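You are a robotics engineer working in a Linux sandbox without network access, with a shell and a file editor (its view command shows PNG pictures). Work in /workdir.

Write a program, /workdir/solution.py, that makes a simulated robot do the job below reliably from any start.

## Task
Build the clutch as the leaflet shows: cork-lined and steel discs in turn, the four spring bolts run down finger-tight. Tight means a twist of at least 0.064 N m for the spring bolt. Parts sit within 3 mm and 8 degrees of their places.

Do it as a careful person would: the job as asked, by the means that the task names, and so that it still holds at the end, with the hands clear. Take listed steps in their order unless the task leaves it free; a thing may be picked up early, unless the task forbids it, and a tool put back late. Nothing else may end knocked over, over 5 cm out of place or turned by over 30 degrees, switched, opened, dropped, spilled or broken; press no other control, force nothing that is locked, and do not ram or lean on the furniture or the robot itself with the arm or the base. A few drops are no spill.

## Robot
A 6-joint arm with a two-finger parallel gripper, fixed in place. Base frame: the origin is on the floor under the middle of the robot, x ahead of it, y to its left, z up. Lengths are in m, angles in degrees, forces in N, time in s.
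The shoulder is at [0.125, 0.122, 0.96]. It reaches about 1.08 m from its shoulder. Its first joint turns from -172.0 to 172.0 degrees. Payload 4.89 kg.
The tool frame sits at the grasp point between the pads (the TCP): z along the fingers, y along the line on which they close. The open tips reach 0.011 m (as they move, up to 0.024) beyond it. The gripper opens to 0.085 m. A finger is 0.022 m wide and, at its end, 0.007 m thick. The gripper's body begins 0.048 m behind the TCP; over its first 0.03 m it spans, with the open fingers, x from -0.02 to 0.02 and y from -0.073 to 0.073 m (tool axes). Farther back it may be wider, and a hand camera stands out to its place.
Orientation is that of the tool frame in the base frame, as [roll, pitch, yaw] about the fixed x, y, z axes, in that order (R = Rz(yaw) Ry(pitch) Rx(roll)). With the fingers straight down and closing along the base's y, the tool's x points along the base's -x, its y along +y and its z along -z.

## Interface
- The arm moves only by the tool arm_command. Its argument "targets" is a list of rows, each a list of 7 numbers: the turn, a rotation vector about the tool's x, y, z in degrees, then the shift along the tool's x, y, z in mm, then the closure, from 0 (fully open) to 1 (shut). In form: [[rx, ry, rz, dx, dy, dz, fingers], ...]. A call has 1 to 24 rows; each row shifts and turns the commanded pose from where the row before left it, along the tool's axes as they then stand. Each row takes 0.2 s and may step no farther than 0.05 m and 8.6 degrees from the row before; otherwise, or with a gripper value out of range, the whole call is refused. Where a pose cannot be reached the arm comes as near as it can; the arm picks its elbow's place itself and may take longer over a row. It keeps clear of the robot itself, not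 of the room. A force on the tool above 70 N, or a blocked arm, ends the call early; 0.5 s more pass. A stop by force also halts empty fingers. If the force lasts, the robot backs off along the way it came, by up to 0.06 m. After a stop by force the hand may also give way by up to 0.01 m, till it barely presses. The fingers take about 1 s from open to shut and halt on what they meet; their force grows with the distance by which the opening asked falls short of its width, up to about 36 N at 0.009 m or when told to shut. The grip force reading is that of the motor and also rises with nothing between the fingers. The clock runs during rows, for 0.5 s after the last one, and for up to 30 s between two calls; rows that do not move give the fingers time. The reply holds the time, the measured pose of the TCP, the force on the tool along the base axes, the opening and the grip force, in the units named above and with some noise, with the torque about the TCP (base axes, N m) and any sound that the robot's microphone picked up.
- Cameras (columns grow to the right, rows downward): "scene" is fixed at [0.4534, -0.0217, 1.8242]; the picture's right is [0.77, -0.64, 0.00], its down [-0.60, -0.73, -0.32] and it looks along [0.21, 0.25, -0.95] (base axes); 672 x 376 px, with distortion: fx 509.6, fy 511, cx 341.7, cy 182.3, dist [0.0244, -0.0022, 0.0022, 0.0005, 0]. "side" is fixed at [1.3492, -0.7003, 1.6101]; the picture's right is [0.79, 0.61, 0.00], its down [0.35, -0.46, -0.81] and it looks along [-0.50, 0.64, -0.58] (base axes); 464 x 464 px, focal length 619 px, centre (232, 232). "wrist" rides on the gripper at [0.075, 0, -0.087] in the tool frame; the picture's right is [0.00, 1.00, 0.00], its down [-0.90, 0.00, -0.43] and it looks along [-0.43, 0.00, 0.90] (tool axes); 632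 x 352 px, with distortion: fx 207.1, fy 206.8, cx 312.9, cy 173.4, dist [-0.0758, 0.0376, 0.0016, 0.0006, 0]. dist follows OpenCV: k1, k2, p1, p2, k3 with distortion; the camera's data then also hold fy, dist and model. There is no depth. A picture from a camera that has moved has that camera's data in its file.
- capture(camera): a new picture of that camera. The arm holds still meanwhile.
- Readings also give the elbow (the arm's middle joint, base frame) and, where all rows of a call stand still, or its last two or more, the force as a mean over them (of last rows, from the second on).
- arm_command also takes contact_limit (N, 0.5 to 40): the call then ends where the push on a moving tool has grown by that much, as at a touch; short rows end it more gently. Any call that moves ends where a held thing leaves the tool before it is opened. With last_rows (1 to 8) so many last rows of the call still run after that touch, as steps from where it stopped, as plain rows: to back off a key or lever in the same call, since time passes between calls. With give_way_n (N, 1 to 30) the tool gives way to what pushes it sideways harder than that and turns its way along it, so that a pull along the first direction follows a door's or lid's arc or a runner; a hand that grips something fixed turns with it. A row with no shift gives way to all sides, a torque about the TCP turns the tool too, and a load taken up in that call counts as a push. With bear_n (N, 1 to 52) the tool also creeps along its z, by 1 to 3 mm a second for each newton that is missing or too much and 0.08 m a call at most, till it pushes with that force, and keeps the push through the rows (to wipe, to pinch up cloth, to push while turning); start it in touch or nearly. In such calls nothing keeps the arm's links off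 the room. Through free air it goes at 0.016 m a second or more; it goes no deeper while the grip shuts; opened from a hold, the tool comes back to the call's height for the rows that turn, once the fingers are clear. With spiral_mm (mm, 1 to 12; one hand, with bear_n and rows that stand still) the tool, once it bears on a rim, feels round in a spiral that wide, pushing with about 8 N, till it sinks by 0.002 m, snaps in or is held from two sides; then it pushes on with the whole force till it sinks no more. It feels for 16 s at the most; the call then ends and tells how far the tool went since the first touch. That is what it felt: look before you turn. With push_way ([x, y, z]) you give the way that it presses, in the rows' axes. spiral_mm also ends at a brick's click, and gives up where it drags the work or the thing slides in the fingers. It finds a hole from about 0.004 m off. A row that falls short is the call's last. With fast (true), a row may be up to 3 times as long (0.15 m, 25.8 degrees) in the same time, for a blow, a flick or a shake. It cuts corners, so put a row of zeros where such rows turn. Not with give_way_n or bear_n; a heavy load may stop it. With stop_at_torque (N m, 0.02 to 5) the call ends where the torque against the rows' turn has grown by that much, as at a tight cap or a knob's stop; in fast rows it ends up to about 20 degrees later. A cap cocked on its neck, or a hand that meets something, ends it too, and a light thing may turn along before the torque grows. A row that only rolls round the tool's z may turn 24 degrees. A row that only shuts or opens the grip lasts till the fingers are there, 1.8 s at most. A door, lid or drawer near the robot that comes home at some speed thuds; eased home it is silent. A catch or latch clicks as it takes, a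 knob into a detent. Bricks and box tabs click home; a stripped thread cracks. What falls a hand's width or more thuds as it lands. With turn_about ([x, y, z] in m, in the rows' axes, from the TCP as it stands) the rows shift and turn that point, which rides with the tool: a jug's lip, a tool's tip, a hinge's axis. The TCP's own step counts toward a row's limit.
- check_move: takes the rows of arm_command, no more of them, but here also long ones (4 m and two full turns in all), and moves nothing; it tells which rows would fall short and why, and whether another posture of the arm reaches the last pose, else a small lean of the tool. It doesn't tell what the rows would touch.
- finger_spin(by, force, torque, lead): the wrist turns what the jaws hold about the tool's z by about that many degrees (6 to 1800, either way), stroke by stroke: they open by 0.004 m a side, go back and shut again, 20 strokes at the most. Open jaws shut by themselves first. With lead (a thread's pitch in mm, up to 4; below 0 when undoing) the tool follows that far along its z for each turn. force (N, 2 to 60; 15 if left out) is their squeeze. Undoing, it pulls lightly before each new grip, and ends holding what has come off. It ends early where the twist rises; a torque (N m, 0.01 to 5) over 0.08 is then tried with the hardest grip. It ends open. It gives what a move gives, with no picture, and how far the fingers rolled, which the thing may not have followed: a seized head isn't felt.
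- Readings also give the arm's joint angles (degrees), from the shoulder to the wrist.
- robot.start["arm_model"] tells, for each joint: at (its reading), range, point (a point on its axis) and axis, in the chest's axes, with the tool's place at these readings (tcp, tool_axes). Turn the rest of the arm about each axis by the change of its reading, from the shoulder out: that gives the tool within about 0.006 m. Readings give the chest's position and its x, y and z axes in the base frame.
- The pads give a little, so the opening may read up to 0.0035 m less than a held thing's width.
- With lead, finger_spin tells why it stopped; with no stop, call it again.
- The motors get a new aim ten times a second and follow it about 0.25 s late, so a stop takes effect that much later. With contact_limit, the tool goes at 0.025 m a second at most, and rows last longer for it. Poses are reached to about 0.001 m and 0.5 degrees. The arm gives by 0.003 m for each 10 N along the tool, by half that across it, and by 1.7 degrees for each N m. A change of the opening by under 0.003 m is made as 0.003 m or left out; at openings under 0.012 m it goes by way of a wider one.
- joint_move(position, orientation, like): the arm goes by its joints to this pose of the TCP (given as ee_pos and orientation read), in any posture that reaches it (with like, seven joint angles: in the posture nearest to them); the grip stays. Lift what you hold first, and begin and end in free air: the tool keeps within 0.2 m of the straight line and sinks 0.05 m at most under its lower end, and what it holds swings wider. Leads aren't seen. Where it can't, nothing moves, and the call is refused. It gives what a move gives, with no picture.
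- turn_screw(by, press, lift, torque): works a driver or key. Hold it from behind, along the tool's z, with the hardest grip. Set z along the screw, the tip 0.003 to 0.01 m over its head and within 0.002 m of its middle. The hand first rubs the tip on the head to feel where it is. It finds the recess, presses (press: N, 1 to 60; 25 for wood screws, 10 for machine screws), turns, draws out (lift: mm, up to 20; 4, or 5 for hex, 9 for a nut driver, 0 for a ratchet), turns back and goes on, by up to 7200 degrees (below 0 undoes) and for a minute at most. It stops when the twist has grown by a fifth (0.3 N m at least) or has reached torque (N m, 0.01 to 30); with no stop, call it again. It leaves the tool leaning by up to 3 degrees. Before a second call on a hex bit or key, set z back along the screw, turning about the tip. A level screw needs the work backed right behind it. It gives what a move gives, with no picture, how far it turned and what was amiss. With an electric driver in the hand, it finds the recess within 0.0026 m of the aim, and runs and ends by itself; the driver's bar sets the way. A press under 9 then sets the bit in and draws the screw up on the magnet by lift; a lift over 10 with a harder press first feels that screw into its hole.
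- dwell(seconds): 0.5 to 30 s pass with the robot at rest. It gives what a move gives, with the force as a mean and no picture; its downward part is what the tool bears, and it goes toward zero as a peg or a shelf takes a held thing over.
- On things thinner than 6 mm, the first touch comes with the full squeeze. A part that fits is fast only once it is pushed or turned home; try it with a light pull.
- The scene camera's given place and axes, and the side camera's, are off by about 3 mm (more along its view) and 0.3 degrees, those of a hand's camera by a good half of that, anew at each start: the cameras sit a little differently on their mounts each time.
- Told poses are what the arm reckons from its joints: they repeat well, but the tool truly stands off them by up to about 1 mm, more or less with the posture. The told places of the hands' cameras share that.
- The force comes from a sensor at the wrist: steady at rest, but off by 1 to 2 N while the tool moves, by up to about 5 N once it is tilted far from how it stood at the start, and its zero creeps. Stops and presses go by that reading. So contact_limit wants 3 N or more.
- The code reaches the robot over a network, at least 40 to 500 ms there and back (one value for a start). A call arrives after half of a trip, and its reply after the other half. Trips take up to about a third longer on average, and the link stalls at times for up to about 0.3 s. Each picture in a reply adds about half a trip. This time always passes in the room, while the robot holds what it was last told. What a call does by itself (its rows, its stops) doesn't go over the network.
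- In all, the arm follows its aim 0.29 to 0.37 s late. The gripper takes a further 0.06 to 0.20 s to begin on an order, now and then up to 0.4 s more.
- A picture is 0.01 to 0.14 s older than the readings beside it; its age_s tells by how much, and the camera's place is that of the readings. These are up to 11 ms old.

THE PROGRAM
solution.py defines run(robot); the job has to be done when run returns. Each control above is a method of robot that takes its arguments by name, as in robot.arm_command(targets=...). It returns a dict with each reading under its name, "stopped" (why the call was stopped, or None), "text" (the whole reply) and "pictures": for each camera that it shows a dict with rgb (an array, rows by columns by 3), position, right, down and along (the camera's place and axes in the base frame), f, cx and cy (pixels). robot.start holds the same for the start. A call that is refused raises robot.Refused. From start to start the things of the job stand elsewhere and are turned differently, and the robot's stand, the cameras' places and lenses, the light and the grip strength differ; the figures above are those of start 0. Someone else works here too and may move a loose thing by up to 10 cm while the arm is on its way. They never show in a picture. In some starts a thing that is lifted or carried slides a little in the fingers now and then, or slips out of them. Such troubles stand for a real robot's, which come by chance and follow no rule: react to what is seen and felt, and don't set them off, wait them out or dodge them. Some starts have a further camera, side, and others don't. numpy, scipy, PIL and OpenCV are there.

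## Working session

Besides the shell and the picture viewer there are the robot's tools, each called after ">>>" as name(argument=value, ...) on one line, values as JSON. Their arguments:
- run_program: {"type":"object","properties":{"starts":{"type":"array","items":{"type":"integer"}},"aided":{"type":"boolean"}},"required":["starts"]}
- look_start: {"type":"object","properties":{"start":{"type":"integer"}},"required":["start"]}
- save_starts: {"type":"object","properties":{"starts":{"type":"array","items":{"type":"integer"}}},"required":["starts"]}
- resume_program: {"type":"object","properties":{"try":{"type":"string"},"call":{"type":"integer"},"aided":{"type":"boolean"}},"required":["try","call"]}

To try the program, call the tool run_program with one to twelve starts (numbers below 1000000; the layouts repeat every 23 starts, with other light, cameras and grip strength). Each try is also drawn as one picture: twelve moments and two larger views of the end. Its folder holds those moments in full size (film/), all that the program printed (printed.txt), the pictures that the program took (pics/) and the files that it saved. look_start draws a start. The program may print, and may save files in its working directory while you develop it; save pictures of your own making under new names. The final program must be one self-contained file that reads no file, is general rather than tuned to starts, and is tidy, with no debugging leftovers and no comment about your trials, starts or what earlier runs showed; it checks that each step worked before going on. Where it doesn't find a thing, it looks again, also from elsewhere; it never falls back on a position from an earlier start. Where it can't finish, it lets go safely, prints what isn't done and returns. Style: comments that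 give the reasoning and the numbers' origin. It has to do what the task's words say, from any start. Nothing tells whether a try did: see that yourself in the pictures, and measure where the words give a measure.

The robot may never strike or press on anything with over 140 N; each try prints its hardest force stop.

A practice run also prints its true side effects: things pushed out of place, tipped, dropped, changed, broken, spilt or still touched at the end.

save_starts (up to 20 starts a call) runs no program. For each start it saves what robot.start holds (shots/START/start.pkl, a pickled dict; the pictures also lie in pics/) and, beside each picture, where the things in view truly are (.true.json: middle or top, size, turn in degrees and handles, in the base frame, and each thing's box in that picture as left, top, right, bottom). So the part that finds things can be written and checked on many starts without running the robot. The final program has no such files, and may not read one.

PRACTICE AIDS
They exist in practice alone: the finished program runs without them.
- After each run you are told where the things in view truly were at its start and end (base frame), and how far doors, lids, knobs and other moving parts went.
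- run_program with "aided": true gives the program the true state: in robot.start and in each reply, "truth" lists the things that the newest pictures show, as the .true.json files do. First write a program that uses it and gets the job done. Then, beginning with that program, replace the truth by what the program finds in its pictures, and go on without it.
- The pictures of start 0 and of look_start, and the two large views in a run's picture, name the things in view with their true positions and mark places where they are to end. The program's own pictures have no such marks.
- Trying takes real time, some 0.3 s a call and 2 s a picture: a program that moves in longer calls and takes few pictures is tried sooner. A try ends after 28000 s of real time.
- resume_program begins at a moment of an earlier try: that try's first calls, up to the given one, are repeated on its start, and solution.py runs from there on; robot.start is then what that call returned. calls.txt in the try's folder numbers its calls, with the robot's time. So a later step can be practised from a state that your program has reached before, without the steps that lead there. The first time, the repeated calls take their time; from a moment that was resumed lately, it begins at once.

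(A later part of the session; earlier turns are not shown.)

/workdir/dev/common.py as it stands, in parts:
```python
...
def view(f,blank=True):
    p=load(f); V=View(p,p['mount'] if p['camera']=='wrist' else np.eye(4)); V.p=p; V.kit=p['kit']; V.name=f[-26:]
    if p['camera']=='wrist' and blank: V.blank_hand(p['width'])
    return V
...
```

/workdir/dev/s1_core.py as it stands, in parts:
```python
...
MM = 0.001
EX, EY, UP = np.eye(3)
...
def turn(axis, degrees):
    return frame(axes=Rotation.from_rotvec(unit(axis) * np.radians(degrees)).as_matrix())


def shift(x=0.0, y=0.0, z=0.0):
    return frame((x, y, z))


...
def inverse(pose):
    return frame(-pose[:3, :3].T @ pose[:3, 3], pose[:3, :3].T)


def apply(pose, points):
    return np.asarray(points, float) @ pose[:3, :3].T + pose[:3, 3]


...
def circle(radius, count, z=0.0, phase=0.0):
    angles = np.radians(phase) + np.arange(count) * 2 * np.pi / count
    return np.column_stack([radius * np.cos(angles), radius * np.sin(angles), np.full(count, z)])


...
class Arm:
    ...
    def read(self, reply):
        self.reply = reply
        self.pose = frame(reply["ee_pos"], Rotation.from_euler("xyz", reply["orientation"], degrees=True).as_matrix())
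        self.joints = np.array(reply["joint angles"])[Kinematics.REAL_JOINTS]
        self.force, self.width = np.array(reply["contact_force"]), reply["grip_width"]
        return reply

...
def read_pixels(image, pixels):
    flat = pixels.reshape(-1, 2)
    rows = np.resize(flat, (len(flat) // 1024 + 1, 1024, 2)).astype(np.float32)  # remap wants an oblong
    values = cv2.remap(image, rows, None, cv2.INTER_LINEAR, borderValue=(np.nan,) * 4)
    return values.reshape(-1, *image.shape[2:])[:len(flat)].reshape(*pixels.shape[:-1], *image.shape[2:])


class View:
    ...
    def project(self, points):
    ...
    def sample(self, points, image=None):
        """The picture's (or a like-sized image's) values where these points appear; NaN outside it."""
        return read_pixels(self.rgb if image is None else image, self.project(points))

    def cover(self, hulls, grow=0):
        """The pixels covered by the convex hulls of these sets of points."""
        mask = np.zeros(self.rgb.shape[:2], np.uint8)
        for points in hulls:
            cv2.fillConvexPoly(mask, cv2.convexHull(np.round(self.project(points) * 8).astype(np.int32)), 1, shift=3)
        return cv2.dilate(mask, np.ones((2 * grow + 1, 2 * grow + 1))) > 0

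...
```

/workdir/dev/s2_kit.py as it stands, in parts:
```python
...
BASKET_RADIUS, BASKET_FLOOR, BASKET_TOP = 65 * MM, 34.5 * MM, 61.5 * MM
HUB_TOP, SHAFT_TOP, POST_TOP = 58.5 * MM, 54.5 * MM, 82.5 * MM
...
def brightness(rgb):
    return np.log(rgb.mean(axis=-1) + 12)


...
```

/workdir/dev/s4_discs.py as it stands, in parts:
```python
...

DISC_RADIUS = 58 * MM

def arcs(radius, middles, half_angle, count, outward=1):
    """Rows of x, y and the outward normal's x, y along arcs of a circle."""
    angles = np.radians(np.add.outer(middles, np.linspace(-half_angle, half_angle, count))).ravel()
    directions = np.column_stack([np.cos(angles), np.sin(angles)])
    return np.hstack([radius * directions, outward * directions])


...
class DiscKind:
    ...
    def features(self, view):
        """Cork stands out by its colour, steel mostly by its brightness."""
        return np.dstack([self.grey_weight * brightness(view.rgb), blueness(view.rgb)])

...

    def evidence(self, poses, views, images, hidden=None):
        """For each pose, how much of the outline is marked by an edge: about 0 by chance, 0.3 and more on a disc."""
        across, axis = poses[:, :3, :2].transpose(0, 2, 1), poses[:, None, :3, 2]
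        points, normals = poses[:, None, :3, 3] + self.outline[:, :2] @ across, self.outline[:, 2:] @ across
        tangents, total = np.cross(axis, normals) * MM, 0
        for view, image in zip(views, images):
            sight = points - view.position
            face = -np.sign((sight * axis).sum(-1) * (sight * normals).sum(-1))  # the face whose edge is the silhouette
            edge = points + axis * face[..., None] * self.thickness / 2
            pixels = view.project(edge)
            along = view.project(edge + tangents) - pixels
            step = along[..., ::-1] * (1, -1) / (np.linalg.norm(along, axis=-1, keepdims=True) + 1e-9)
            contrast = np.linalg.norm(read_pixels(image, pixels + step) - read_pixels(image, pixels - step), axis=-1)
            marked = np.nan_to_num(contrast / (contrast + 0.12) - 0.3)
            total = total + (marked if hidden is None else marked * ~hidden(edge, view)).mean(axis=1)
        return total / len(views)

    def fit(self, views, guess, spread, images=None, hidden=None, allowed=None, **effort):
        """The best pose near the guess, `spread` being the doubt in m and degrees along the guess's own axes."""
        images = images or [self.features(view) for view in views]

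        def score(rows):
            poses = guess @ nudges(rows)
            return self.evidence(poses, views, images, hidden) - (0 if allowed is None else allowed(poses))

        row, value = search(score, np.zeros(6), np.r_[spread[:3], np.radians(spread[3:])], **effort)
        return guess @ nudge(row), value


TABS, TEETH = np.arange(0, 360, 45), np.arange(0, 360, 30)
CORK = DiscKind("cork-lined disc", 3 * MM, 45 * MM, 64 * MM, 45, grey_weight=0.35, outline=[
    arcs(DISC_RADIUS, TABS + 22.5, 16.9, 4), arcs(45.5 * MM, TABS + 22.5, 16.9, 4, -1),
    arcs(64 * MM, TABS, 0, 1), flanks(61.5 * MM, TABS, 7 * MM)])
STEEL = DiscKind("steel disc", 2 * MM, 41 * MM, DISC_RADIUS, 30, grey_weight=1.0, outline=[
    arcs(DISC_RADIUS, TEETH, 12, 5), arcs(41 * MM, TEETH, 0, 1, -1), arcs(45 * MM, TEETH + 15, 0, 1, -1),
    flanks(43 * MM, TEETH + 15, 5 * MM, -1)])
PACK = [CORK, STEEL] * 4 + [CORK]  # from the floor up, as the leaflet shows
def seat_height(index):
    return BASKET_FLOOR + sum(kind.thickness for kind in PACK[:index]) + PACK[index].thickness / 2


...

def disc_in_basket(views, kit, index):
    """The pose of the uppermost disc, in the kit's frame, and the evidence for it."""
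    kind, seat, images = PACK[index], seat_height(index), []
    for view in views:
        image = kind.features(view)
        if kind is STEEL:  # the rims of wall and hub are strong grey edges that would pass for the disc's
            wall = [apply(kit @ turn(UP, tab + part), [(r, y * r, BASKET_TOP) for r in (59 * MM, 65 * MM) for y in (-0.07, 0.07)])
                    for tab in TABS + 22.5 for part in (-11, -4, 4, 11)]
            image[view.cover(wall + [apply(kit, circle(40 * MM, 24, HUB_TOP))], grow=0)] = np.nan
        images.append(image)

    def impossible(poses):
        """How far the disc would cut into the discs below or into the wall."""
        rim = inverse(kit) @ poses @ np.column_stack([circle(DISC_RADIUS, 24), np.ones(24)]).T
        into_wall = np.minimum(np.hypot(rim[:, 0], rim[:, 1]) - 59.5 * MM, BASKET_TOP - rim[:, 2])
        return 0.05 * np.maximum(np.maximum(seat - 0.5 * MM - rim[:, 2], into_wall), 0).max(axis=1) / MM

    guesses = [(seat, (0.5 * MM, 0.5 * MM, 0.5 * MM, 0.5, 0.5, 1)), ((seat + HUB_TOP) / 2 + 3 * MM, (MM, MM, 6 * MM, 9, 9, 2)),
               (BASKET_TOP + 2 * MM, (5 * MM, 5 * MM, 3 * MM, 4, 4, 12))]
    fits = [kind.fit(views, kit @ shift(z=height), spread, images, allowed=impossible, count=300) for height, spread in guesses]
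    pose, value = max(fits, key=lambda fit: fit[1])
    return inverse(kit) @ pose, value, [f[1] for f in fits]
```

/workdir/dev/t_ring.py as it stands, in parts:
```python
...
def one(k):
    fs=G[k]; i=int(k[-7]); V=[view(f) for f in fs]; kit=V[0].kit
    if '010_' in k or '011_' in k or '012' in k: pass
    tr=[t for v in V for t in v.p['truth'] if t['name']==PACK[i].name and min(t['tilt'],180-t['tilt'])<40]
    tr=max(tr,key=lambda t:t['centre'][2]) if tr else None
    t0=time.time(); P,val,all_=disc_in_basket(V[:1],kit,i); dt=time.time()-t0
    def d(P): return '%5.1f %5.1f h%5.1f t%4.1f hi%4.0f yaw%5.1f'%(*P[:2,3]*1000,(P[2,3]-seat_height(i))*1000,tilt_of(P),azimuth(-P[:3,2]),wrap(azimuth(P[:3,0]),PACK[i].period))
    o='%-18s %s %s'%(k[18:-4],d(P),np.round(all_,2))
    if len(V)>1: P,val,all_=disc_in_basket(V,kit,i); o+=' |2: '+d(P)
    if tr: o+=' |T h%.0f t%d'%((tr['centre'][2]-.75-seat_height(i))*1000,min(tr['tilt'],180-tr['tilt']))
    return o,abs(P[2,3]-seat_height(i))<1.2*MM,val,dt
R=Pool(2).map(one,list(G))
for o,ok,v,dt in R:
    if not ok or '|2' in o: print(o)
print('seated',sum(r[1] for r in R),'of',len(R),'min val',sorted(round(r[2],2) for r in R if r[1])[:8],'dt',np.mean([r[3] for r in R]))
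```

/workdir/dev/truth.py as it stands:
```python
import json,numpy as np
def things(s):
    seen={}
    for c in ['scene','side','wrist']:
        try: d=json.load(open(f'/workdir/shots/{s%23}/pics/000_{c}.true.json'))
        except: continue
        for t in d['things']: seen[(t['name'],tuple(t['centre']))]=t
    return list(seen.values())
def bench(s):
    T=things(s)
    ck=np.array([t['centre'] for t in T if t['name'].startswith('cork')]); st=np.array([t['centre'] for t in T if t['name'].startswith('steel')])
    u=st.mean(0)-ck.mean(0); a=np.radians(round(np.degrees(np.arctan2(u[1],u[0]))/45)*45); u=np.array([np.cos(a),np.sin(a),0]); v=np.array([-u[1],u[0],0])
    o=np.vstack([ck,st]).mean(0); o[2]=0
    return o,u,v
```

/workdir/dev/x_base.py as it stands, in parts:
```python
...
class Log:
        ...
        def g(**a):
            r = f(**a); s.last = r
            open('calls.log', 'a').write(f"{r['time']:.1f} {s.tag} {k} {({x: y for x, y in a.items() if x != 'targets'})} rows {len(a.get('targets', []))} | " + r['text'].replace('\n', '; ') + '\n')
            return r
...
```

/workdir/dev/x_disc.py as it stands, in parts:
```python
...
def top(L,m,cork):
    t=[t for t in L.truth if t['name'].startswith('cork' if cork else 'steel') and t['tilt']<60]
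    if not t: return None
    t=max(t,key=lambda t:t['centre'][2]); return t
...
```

```bash
cd /workdir/dev; cat > t_a.py <<'E'
from common import *
r=np.arange(40,68,.25)
for i in (8,7,6,3):
  for f in sorted(glob.glob(f'/workdir/runs/01[23]_start[56]/c0*res{i}_0.pkl'))+sorted(glob.glob(f'/workdir/runs/013_start1[24]/c0*res{i}_0.pkl')):
    V=view(f); k=PACK[i]; z=seat_height(i)+k.thickness/2
    F=k.features(V); o=[]
    ang=np.radians(np.add.outer(TABS+22.5,[-8,-5,-3,3,5,8])).ravel()
    P=np.stack([np.outer(np.cos(ang),r*MM),np.outer(np.sin(ang),r*MM),np.full((len(ang),len(r)),z)],-1)
    S=V.sample(apply(V.kit,P),F); g=np.nanmean(np.linalg.norm(S[:,4:]-S[:,:-4],axis=-1),0); rr=r[2:-2]
    def pk(a,b): m=(rr>a)&(rr<b); return rr[m][np.argmax(g[m])]
    print(i,V.name,pk(42,48),pk(55,60),end=' | ')
    S=V.sample(apply(V.kit,P*[1,1,0]+[0,0,BASKET_TOP]),brightness(V.rgb)); g=np.nanmean(S[:,4:]-S[:,:-4],0); print(rr[np.argmax(np.where(rr>55,g,-9))],rr[np.argmin(np.where(rr>61,g,9))])
E
python3 t_a.py
```

```text
8 012_start6/c046_res8_0.pkl 47.0 57.5 | 60.5 65.75
8 013_start5/c062_res8_0.pkl 47.0 57.25 | 60.75 65.5
8 13_start12/c062_res8_0.pkl 47.0 57.5 | 60.75 65.75
8 13_start14/c062_res8_0.pkl 47.0 57.5 | 60.5 65.75
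7 012_start6/c043_res7_0.pkl 44.75 58.25 | 60.5 66.0
7 013_start5/c058_res7_0.pkl 45.75 58.75 | 58.0 65.75
7 13_start12/c058_res7_0.pkl 45.25 58.5 | 60.75 65.75
7 13_start14/c058_res7_0.pkl 45.75 58.5 | 58.0 65.75
6 012_start6/c040_res6_0.pkl 47.0 57.25 | 58.0 66.0
6 013_start5/c054_res6_0.pkl 47.0 57.5 | 58.0 65.75
6 13_start12/c054_res6_0.pkl 46.75 57.5 | 58.0 65.75
6 13_start14/c054_res6_0.pkl 46.75 57.5 | 57.75 65.75
3 012_start6/c031_res3_0.pkl 43.75 58.5 | 60.75 66.0
3 013_start5/c042_res3_0.pkl 43.25 58.5 | 60.75 65.75
3 13_start12/c042_res3_0.pkl 43.75 58.5 | 60.75 65.75
3 13_start14/c042_res3_0.pkl 43.75 58.25 | 57.75 65.75
```

```bash
cd /workdir/dev; python3 - <<'E'
s=open('s4_discs.py').read()
s=s.replace("DISC_RADIUS = 58 * MM","DISC_RADIUS, WALL_RADIUS, SPLINE_RADIUS = 58.3 * MM, 60 * MM, 44 * MM")
s=s.replace("""    arcs(DISC_RADIUS, TABS + 22.5, 16.9, 4), arcs(45.5 * MM, TABS + 22.5, 16.9, 4, -1),""","""    arcs(57.4 * MM, TABS + 22.5, 16.9, 4), arcs(47 * MM, TABS + 22.5, 16.9, 4, -1),  # the lining's own edges""")
s=s.replace("""            face = -np.sign((sight * axis).sum(-1) * (sight * normals).sum(-1))  # the face whose edge is the silhouette
""","""            face = -np.sign((sight * axis).sum(-1))  # the lining shows on the near face
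            if self is STEEL:  # bare steel shows best where it stands against what is behind it
                face = face * np.sign((sight * normals).sum(-1))
""")
s=s.replace("def evidence(self, poses, views, images, hidden=None)","def evidence(self, poses, views, images)").replace("""            marked = np.nan_to_num(contrast / (contrast + 0.12) - 0.3)
            total = total + (marked if hidden is None else marked * ~hidden(edge, view)).mean(axis=1)
""","""            total = total + np.nan_to_num(contrast / (contrast + 0.12) - 0.3).mean(axis=1)
""").replace("images=None, hidden=None, allowed=None","images=None, penalty=None").replace("images, hidden) - (0 if allowed is None else allowed(poses))","images) - (0 if penalty is None else penalty(poses))")
i=s.index("def disc_in_basket")
s=s[:i]+'''def disc_in_basket(views, kit, index):
    """The pose of the uppermost disc in the kit's frame, whether that is its seat, and the evidence for it.

    A disc that is not on its seat is wedged aslant on the hub, which takes about 10 degrees, or lies on top.
    """
    kind, seat, images = PACK[index], seat_height(index), []
    for view in views:
        image = kind.features(view)
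        if kind is STEEL:  # the rims of wall and hub are strong grey edges that would pass for the disc's
            wall = [apply(kit @ turn(UP, tab + part), [(r, y * r, BASKET_TOP) for r in (WALL_RADIUS, 66 * MM) for y in (-0.07, 0.07)])
                    for tab in TABS + 22.5 for part in (-11, -4, 4, 11)]
            hub = [apply(kit, np.vstack([circle(SPLINE_RADIUS + MM, 24, z) for z in (HUB_TOP, seat)]))]
            image[view.cover(wall + hub)] = np.nan
        images.append(image)

    def unlikely(poses):
        """By how much the disc would cut into the discs below or into the wall, or hang in the air."""
        rim = inverse(kit) @ poses @ np.column_stack([circle(DISC_RADIUS, 24), np.ones(24)]).T
        into_wall = np.minimum(np.hypot(rim[:, 0], rim[:, 1]) - WALL_RADIUS - 0.5 * MM, BASKET_TOP - rim[:, 2])
        cutting = np.maximum(seat - 0.5 * MM - rim[:, 2], into_wall).max(axis=1)
        lowest, highest = rim[:, 2].min(axis=1), rim[:, 2].max(axis=1)
        hanging = np.maximum(HUB_TOP - 1 * MM - highest, np.minimum(lowest - seat - 3 * MM, HUB_TOP - 1 * MM - (lowest + highest) / 2) / 3)
        return 0.04 * np.maximum(np.maximum(cutting, hanging), 0) / MM

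    home = kind.fit(views, kit @ shift(z=seat), (0.7 * MM, 0.7 * MM, 0, 0, 0, 1), images, count=60, rounds=6)
    guesses = [((seat + HUB_TOP) / 2 + 3 * MM, (MM, MM, 6 * MM, 9, 9, 2)), (BASKET_TOP + 2 * MM, (5 * MM, 5 * MM, 3 * MM, 4, 4, 12))]
    fits = [kind.fit(views, kit @ shift(z=height), spread, images, unlikely, count=300) for height, spread in guesses]
    pose, value = max(fits, key=lambda fit: fit[1])
    seated = home[1] > max(0.85 * value, 0.05) and np.linalg.norm((inverse(kit) @ home[0])[:2, 3]) < 2.5 * MM
    return inverse(kit) @ (home[0] if seated else pose), seated, (home[1], *[f[1] for f in fits])
'''
open('s4_discs.py','w').write(s)
s=open('t_ring.py').read()
s=s.replace("return o,abs(P[2,3]-seat_height(i))<1.2*MM,val,dt","return o,val,all_,dt,i").replace("for o,ok,v,dt in R:\n    if not ok or '|2' in o: print(o)","for o,ok,v,dt,i in R:\n    if (not ok and (i%2 or i>2)) or (ok and '|2' in o): print(o)")
s=s[:s.index("print('seated'")]+"print('seated',[(r[4],*np.round(r[2],2).tolist()) for r in R if r[1]])\n"
open('t_ring.py','w').write(s)
E
python3 t_ring.py
```

```text
start0/res1_0       -0.2   0.6 h 12.4 t12.7 hi -47 yaw  0.4 [-0.01  0.22  0.2 ] |2:  -0.3  -0.2 h 11.5 t11.5 hi -45 yaw  1.7 |T h12 t11
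start0/res1_1       -0.2  -0.5 h 10.8 t 9.3 hi -82 yaw  2.6 [-0.02  0.22  0.21] |2:  -0.6   0.2 h 11.6 t11.8 hi -83 yaw  7.4 |T h12 t11
start0/res1_2        1.2  -1.7 h 20.6 t 7.2 hi 125 yaw 13.3 [-0.02  0.21  0.21] |2:  -0.6   0.1 h 11.9 t11.6 hi -81 yaw  1.1 |T h12 t11
start0/res1_0       -0.1   0.1 h 11.7 t12.1 hi -40 yaw  1.7 [-0.    0.25  0.21] |2:  -0.2   0.1 h 11.9 t11.6 hi -39 yaw  1.7 |T h12 t12
start0/res1_1        0.6   0.6 h 21.2 t 1.9 hi-131 yaw  2.3 [0.13 0.19 0.18]
start1/res1_0       -1.1   0.1 h 19.2 t 4.2 hi  23 yaw -0.1 [-0.01  0.21  0.21] |2:  -0.1   0.4 h 12.5 t12.0 hi -52 yaw  3.7 |T h12 t11
start1/res1_1        1.8  -1.1 h 19.2 t 6.4 hi 131 yaw  3.1 [-0.01  0.19  0.19] |2:   0.2   0.3 h 19.7 t 1.0 hi 146 yaw  1.0 |T h12 t12
start1/res1_2       -2.2   2.1 h 19.3 t10.1 hi -35 yaw  2.5 [-0.02  0.19  0.19] |2:   0.3  -0.1 h 20.4 t 0.5 hi  -4 yaw 12.9 |T h12 t12
start11/res1_0       0.3   0.7 h 12.2 t12.7 hi -41 yaw -2.8 [-0.01  0.22  0.2 ]
start11/res3_0      -0.2   1.6 h 16.2 t 4.4 hi -79 yaw  1.5 [0.17 0.21 0.21] |T h-0 t0
start11/res4_0       6.0  -2.9 h 17.5 t 4.8 hi  -0 yaw -6.0 [0.13 0.37 0.43] |2:   6.1  -3.0 h 17.6 t 4.1 hi  -2 yaw -6.0 |T h17 t4
start11/res4_1       5.8  -3.0 h 17.6 t 4.6 hi  -7 yaw -6.2 [0.16 0.35 0.43] |2:   6.1  -3.2 h 17.5 t 3.9 hi   0 yaw -5.9 |T h17 t4
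start11/res4_2       5.7  -3.0 h 17.8 t 5.0 hi  -3 yaw -6.1 [0.14 0.34 0.43] |2:   6.1  -3.1 h 17.6 t 3.9 hi   0 yaw -6.0 |T h17 t4
start12/res1_0       0.4  -1.8 h 20.0 t 6.7 hi 103 yaw  0.6 [-0.02  0.2   0.2 ]
start12/res3_0      -1.8  -0.3 h 15.8 t 5.3 hi   6 yaw -4.3 [0.13 0.19 0.19]
start12/res5_0       0.0  -1.2 h 11.4 t 3.3 hi  86 yaw -1.6 [0.14 0.17 0.17]
start14/res1_0       0.1  -0.8 h 10.5 t10.8 hi   1 yaw -7.3 [-0.02  0.17  0.16]
start14/res3_0       1.3   0.1 h 15.8 t 3.3 hi-175 yaw  3.4 [0.1  0.19 0.19] |T h-0 t0
start14/res5_0       0.3   1.3 h 11.6 t 3.8 hi-101 yaw  1.6 [0.12 0.16 0.16] |T h1 t0
start2/res1_0        0.3   0.1 h 11.4 t11.8 hi  50 yaw  2.7 [-0.03  0.21  0.17] |2:   0.0  -0.1 h 11.8 t11.8 hi  51 yaw  1.9 |T h12 t11
start2/res1_1       -0.8   0.2 h 11.2 t11.6 hi  82 yaw  2.1 [-0.01  0.22  0.17] |2:  -0.2   0.4 h 10.9 t11.3 hi  92 yaw -1.4 |T h11 t11
start2/res1_2       -0.4   0.0 h 11.9 t12.3 hi  88 yaw  6.7 [-0.02  0.21  0.17] |2:  -0.2   0.1 h 11.5 t11.6 hi  90 yaw  6.3 |T h11 t11
start20/res1_0       0.4   1.5 h 11.9 t12.2 hi -32 yaw  1.4 [0.01 0.21 0.2 ] |2:  -0.1   0.3 h 11.5 t11.9 hi -18 yaw  0.1 |T h12 t11
start5/res1_0       -0.4   0.2 h 11.8 t12.2 hi -39 yaw  0.6 [-0.    0.22  0.19]
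start5/res3_0       -1.8  -0.6 h 15.8 t 4.9 hi  19 yaw -4.0 [0.14 0.18 0.18]
seated [(0, 0.35, 0.22, 0.23), (0, 0.34, 0.23, 0.23), (0, 0.3, 0.22, 0.22), (1, 0.14, 0.12, 0.12), (2, 0.34, 0.18, 0.17), (3, 0.14, 0.15, 0.15), (4, 0.38, 0.25, 0.14), (5, 0.14, 0.15, 0.14), (6, 0.38, 0.33, 0.31), (7, 0.16, 0.16, 0.16), (8, 0.37, 0.37, 0.37), (0, 0.3, 0.23, 0.23), (0, 0.31, 0.24, 0.24), (2, 0.35, 0.21, 0.16), (0, 0.32, 0.23, 0.23), (4, 0.41, 0.25, 0.15), (6, 0.4, 0.33, 0.33), (7, 0.16, 0.15, 0.15), (8, 0.39, 0.39, 0.39), (0, 0.29, 0.21, 0.21), (4, 0.38, 0.22, 0.13), (6, 0.37, 0.31, 0.27), (7, 0.14, 0.13, 0.13), (8, 0.36, 0.37, 0.37), (0, 0.32, 0.23, 0.23), (0, 0.31, 0.23, 0.24), (1, 0.17, 0.19, 0.19), (0, 0.33, 0.24, 0.24), (0, 0.34, 0.24, 0.24), (4, 0.42, 0.24, 0.17), (5, 0.17, 0.17, 0.17), (6, 0.41, 0.34, 0.16), (7, 0.19, 0.18, 0.18), (8, 0.4, 0.4, 0.4)]
```

```bash
cd /workdir/dev; python3 - <<'E'
s=open('s4_discs.py').read()
s=s.replace("""            contrast = np.linalg.norm(read_pixels(image, pixels + step) - read_pixels(image, pixels - step), axis=-1)
""","""            step *= np.sign(((view.project(edge + normals * MM) - pixels) * step).sum(-1, keepdims=True))
            rise = read_pixels(image, pixels - step) - read_pixels(image, pixels + step)
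            contrast = np.linalg.norm(rise, axis=-1) if image.ndim == 3 else np.maximum(rise, 0)
""")
s=s.replace('''        """For each pose, how much of the outline is marked by an edge: about 0 by chance, 0.3 and more on a disc."""''','''        """For each pose, how much of the outline is marked by an edge: 0 by chance, 0.15 to 0.4 on a disc.

        In an image with one channel, only edges count on whose inner side the values are higher.
        """''')
i=s.index("        image = kind.features(view)\n"); j=s.index("        images.append(image)")
s=s[:i]+'''        # Steel is lighter than the wall's shaded face; the wall's own rim has its light side outward.
        image = kind.features(view) if kind is CORK else brightness(view.rgb)
        image[view.cover([apply(kit, np.vstack([circle(SPLINE_RADIUS + MM, 24, z) for z in (HUB_TOP, seat)]))])] = np.nan
'''+s[j:]
s=s.replace("- 0.3).mean(axis=1)","- (0.3 if image.ndim == 3 else 0.15)).mean(axis=1)")
open('s4_discs.py','w').write(s)
E
python3 t_ring.py
```

```text
start0/res1_0       -0.5   0.4 h 12.3 t12.7 hi -45 yaw -1.6 [0.03 0.27 0.21] |2:  -0.4  -0.1 h 12.1 t11.4 hi -40 yaw  4.1 |T h12 t11
start0/res1_1       -0.2   0.7 h 12.0 t12.4 hi -87 yaw -1.7 [0.01 0.27 0.2 ] |2:  -0.4   0.3 h 11.9 t11.7 hi -86 yaw  4.4 |T h12 t11
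start0/res1_2       -0.5   0.4 h 11.9 t12.3 hi -83 yaw  1.1 [0.02 0.25 0.21] |2:  -0.7   0.1 h 11.8 t12.0 hi -81 yaw  0.9 |T h12 t11
start0/res1_0       -0.5  -0.1 h 11.8 t12.2 hi -36 yaw  1.3 [0.04 0.3  0.21] |2:  -0.5  -0.1 h 11.7 t11.8 hi -37 yaw  4.5 |T h12 t12
start1/res1_0       -0.5  -0.4 h 11.3 t11.5 hi -44 yaw  5.3 [0.01 0.2  0.17] |2:  -0.8  -0.4 h 11.6 t11.7 hi -45 yaw -1.9 |T h12 t11
start1/res1_1        3.5  -1.3 h 16.9 t13.8 hi 167 yaw  0.8 [-0.02  0.2   0.18] |2:  -0.2  -0.5 h 10.6 t11.0 hi-131 yaw  0.1 |T h12 t12
start1/res1_2        3.5  -1.3 h 17.0 t13.9 hi 167 yaw  1.6 [-0.02  0.2   0.2 ] |2:   0.4  -0.2 h 11.8 t11.1 hi-134 yaw -0.4 |T h12 t12
start11/res1_0       0.2   0.7 h 12.3 t12.6 hi -43 yaw  3.1 [0.01 0.21 0.15]
start11/res4_0       5.8  -2.7 h 17.8 t 5.2 hi  -1 yaw -6.0 [0.1  0.26 0.37] |2:   6.1  -2.8 h 18.4 t 3.8 hi   8 yaw -6.1 |T h17 t4
start11/res4_1       5.8  -2.9 h 18.0 t 4.6 hi -10 yaw -6.1 [0.1  0.28 0.38] |2:   6.0  -3.2 h 17.9 t 3.6 hi   5 yaw -5.9 |T h17 t4
start11/res4_2       5.7  -2.9 h 17.8 t 4.8 hi  -6 yaw -5.9 [0.11 0.27 0.37] |2:   6.1  -3.0 h 18.1 t 3.4 hi   0 yaw -6.1 |T h17 t4
start12/res1_0      -0.5   0.3 h 12.1 t12.4 hi -48 yaw  0.7 [0.01 0.2  0.2 ]
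start14/res1_0       0.2  -0.8 h 10.2 t10.4 hi  -1 yaw  4.7 [0.03 0.22 0.11]
start2/res1_0        0.4  -0.3 h 11.5 t11.9 hi  54 yaw  3.2 [0.01 0.25 0.21] |2:  -0.3   0.3 h 11.7 t12.0 hi  41 yaw -2.3 |T h12 t11
start2/res1_1       -0.5   0.4 h 11.0 t11.4 hi  86 yaw  2.9 [0.05 0.26 0.26] |2:  -0.1   0.5 h 11.0 t11.4 hi  95 yaw  2.7 |T h11 t11
start2/res1_2       -0.6  -0.0 h 12.0 t12.4 hi  87 yaw  0.6 [0.   0.24 0.24] |2:  -0.2  -0.1 h 11.7 t12.1 hi  88 yaw -5.7 |T h11 t11
start20/res1_0      -0.1  -0.2 h 10.4 t10.8 hi -19 yaw  1.7 [0.04 0.21 0.13] |2:  -0.3   0.1 h 11.5 t11.8 hi -18 yaw -4.9 |T h12 t11
start5/res1_0       -0.5   0.2 h 11.8 t12.3 hi -39 yaw  0.4 [0.02 0.26 0.18]
seated [(0, 0.25, 0.22, 0.23), (0, 0.24, 0.23, 0.23), (1, 0.19, 0.12, 0.1), (0, 0.2, 0.22, 0.22), (1, 0.14, 0.13, 0.13), (2, 0.22, 0.17, 0.17), (3, 0.14, 0.13, 0.13), (4, 0.22, 0.13, 0.09), (5, 0.16, 0.13, 0.13), (6, 0.23, 0.27, 0.1), (7, 0.19, 0.19, 0.19), (8, 0.37, 0.37, 0.37), (0, 0.21, 0.23, 0.23), (0, 0.21, 0.24, 0.24), (2, 0.23, 0.17, 0.19), (3, 0.16, 0.13, 0.14), (0, 0.23, 0.23, 0.23), (3, 0.18, 0.12, 0.12), (4, 0.24, 0.12, 0.1), (5, 0.17, 0.12, 0.12), (6, 0.26, 0.25, 0.19), (7, 0.18, 0.18, 0.18), (8, 0.38, 0.39, 0.39), (0, 0.21, 0.21, 0.21), (3, 0.12, 0.11, 0.11), (4, 0.22, 0.11, 0.11), (5, 0.14, 0.12, 0.11), (6, 0.23, 0.23, 0.11), (7, 0.18, 0.17, 0.17), (8, 0.36, 0.37, 0.36), (0, 0.23, 0.23, 0.23), (0, 0.23, 0.24, 0.24), (1, 0.12, 0.12, 0.13), (0, 0.24, 0.24, 0.24), (0, 0.24, 0.24, 0.24), (3, 0.2, 0.12, 0.12), (4, 0.25, 0.13, 0.13), (5, 0.21, 0.14, 0.14), (6, 0.25, 0.26, 0.14), (7, 0.25, 0.24, 0.24), (8, 0.39, 0.4, 0.4)]
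```

```bash
cd /workdir; ls; ls dev runs; wc -l dev/*.py
```

```text
__pycache__
dev
pics
runs
shots
solution.py
start0
v
dev:
build.sh
cam.py
common.py
kin.py
lib0.py
m1.py
m2.py
m3.py
m4.py
m5.py
s1_core.py
s2_kit.py
s3_fixtures.py
s4_discs.py
s6_move.py
s7_survey.py
show.py
t_a.py
t_cal.py
t_kin.py
t_leaf.py
t_ring.py
t_where.py
truth.py
x_base.py
x_disc.py
x_survey.py

runs:
003_start0
004_start0
005_start0
006_start0
007_start0
008_start0
008_start16
009_start16
010_start0
011_start0
012_start0
012_start6
013_start1
013_start11
013_start12
013_start14
013_start2
013_start20
013_start21
013_start5
   42 dev/cam.py
   29 dev/common.py
   24 dev/kin.py
   44 dev/lib0.py
    8 dev/m1.py
   11 dev/m2.py
   16 dev/m3.py
    7 dev/m4.py
   18 dev/m5.py
  406 dev/s1_core.py
  111 dev/s2_kit.py
   36 dev/s3_fixtures.py
  115 dev/s4_discs.py
  118 dev/s6_move.py
   69 dev/s7_survey.py
   15 dev/show.py
   12 dev/t_a.py
   14 dev/t_cal.py
   10 dev/t_kin.py
   11 dev/t_leaf.py
   20 dev/t_ring.py
   15 dev/t_where.py
   14 dev/truth.py
   21 dev/x_base.py
   63 dev/x_disc.py
   20 dev/x_survey.py
 1269 total
```

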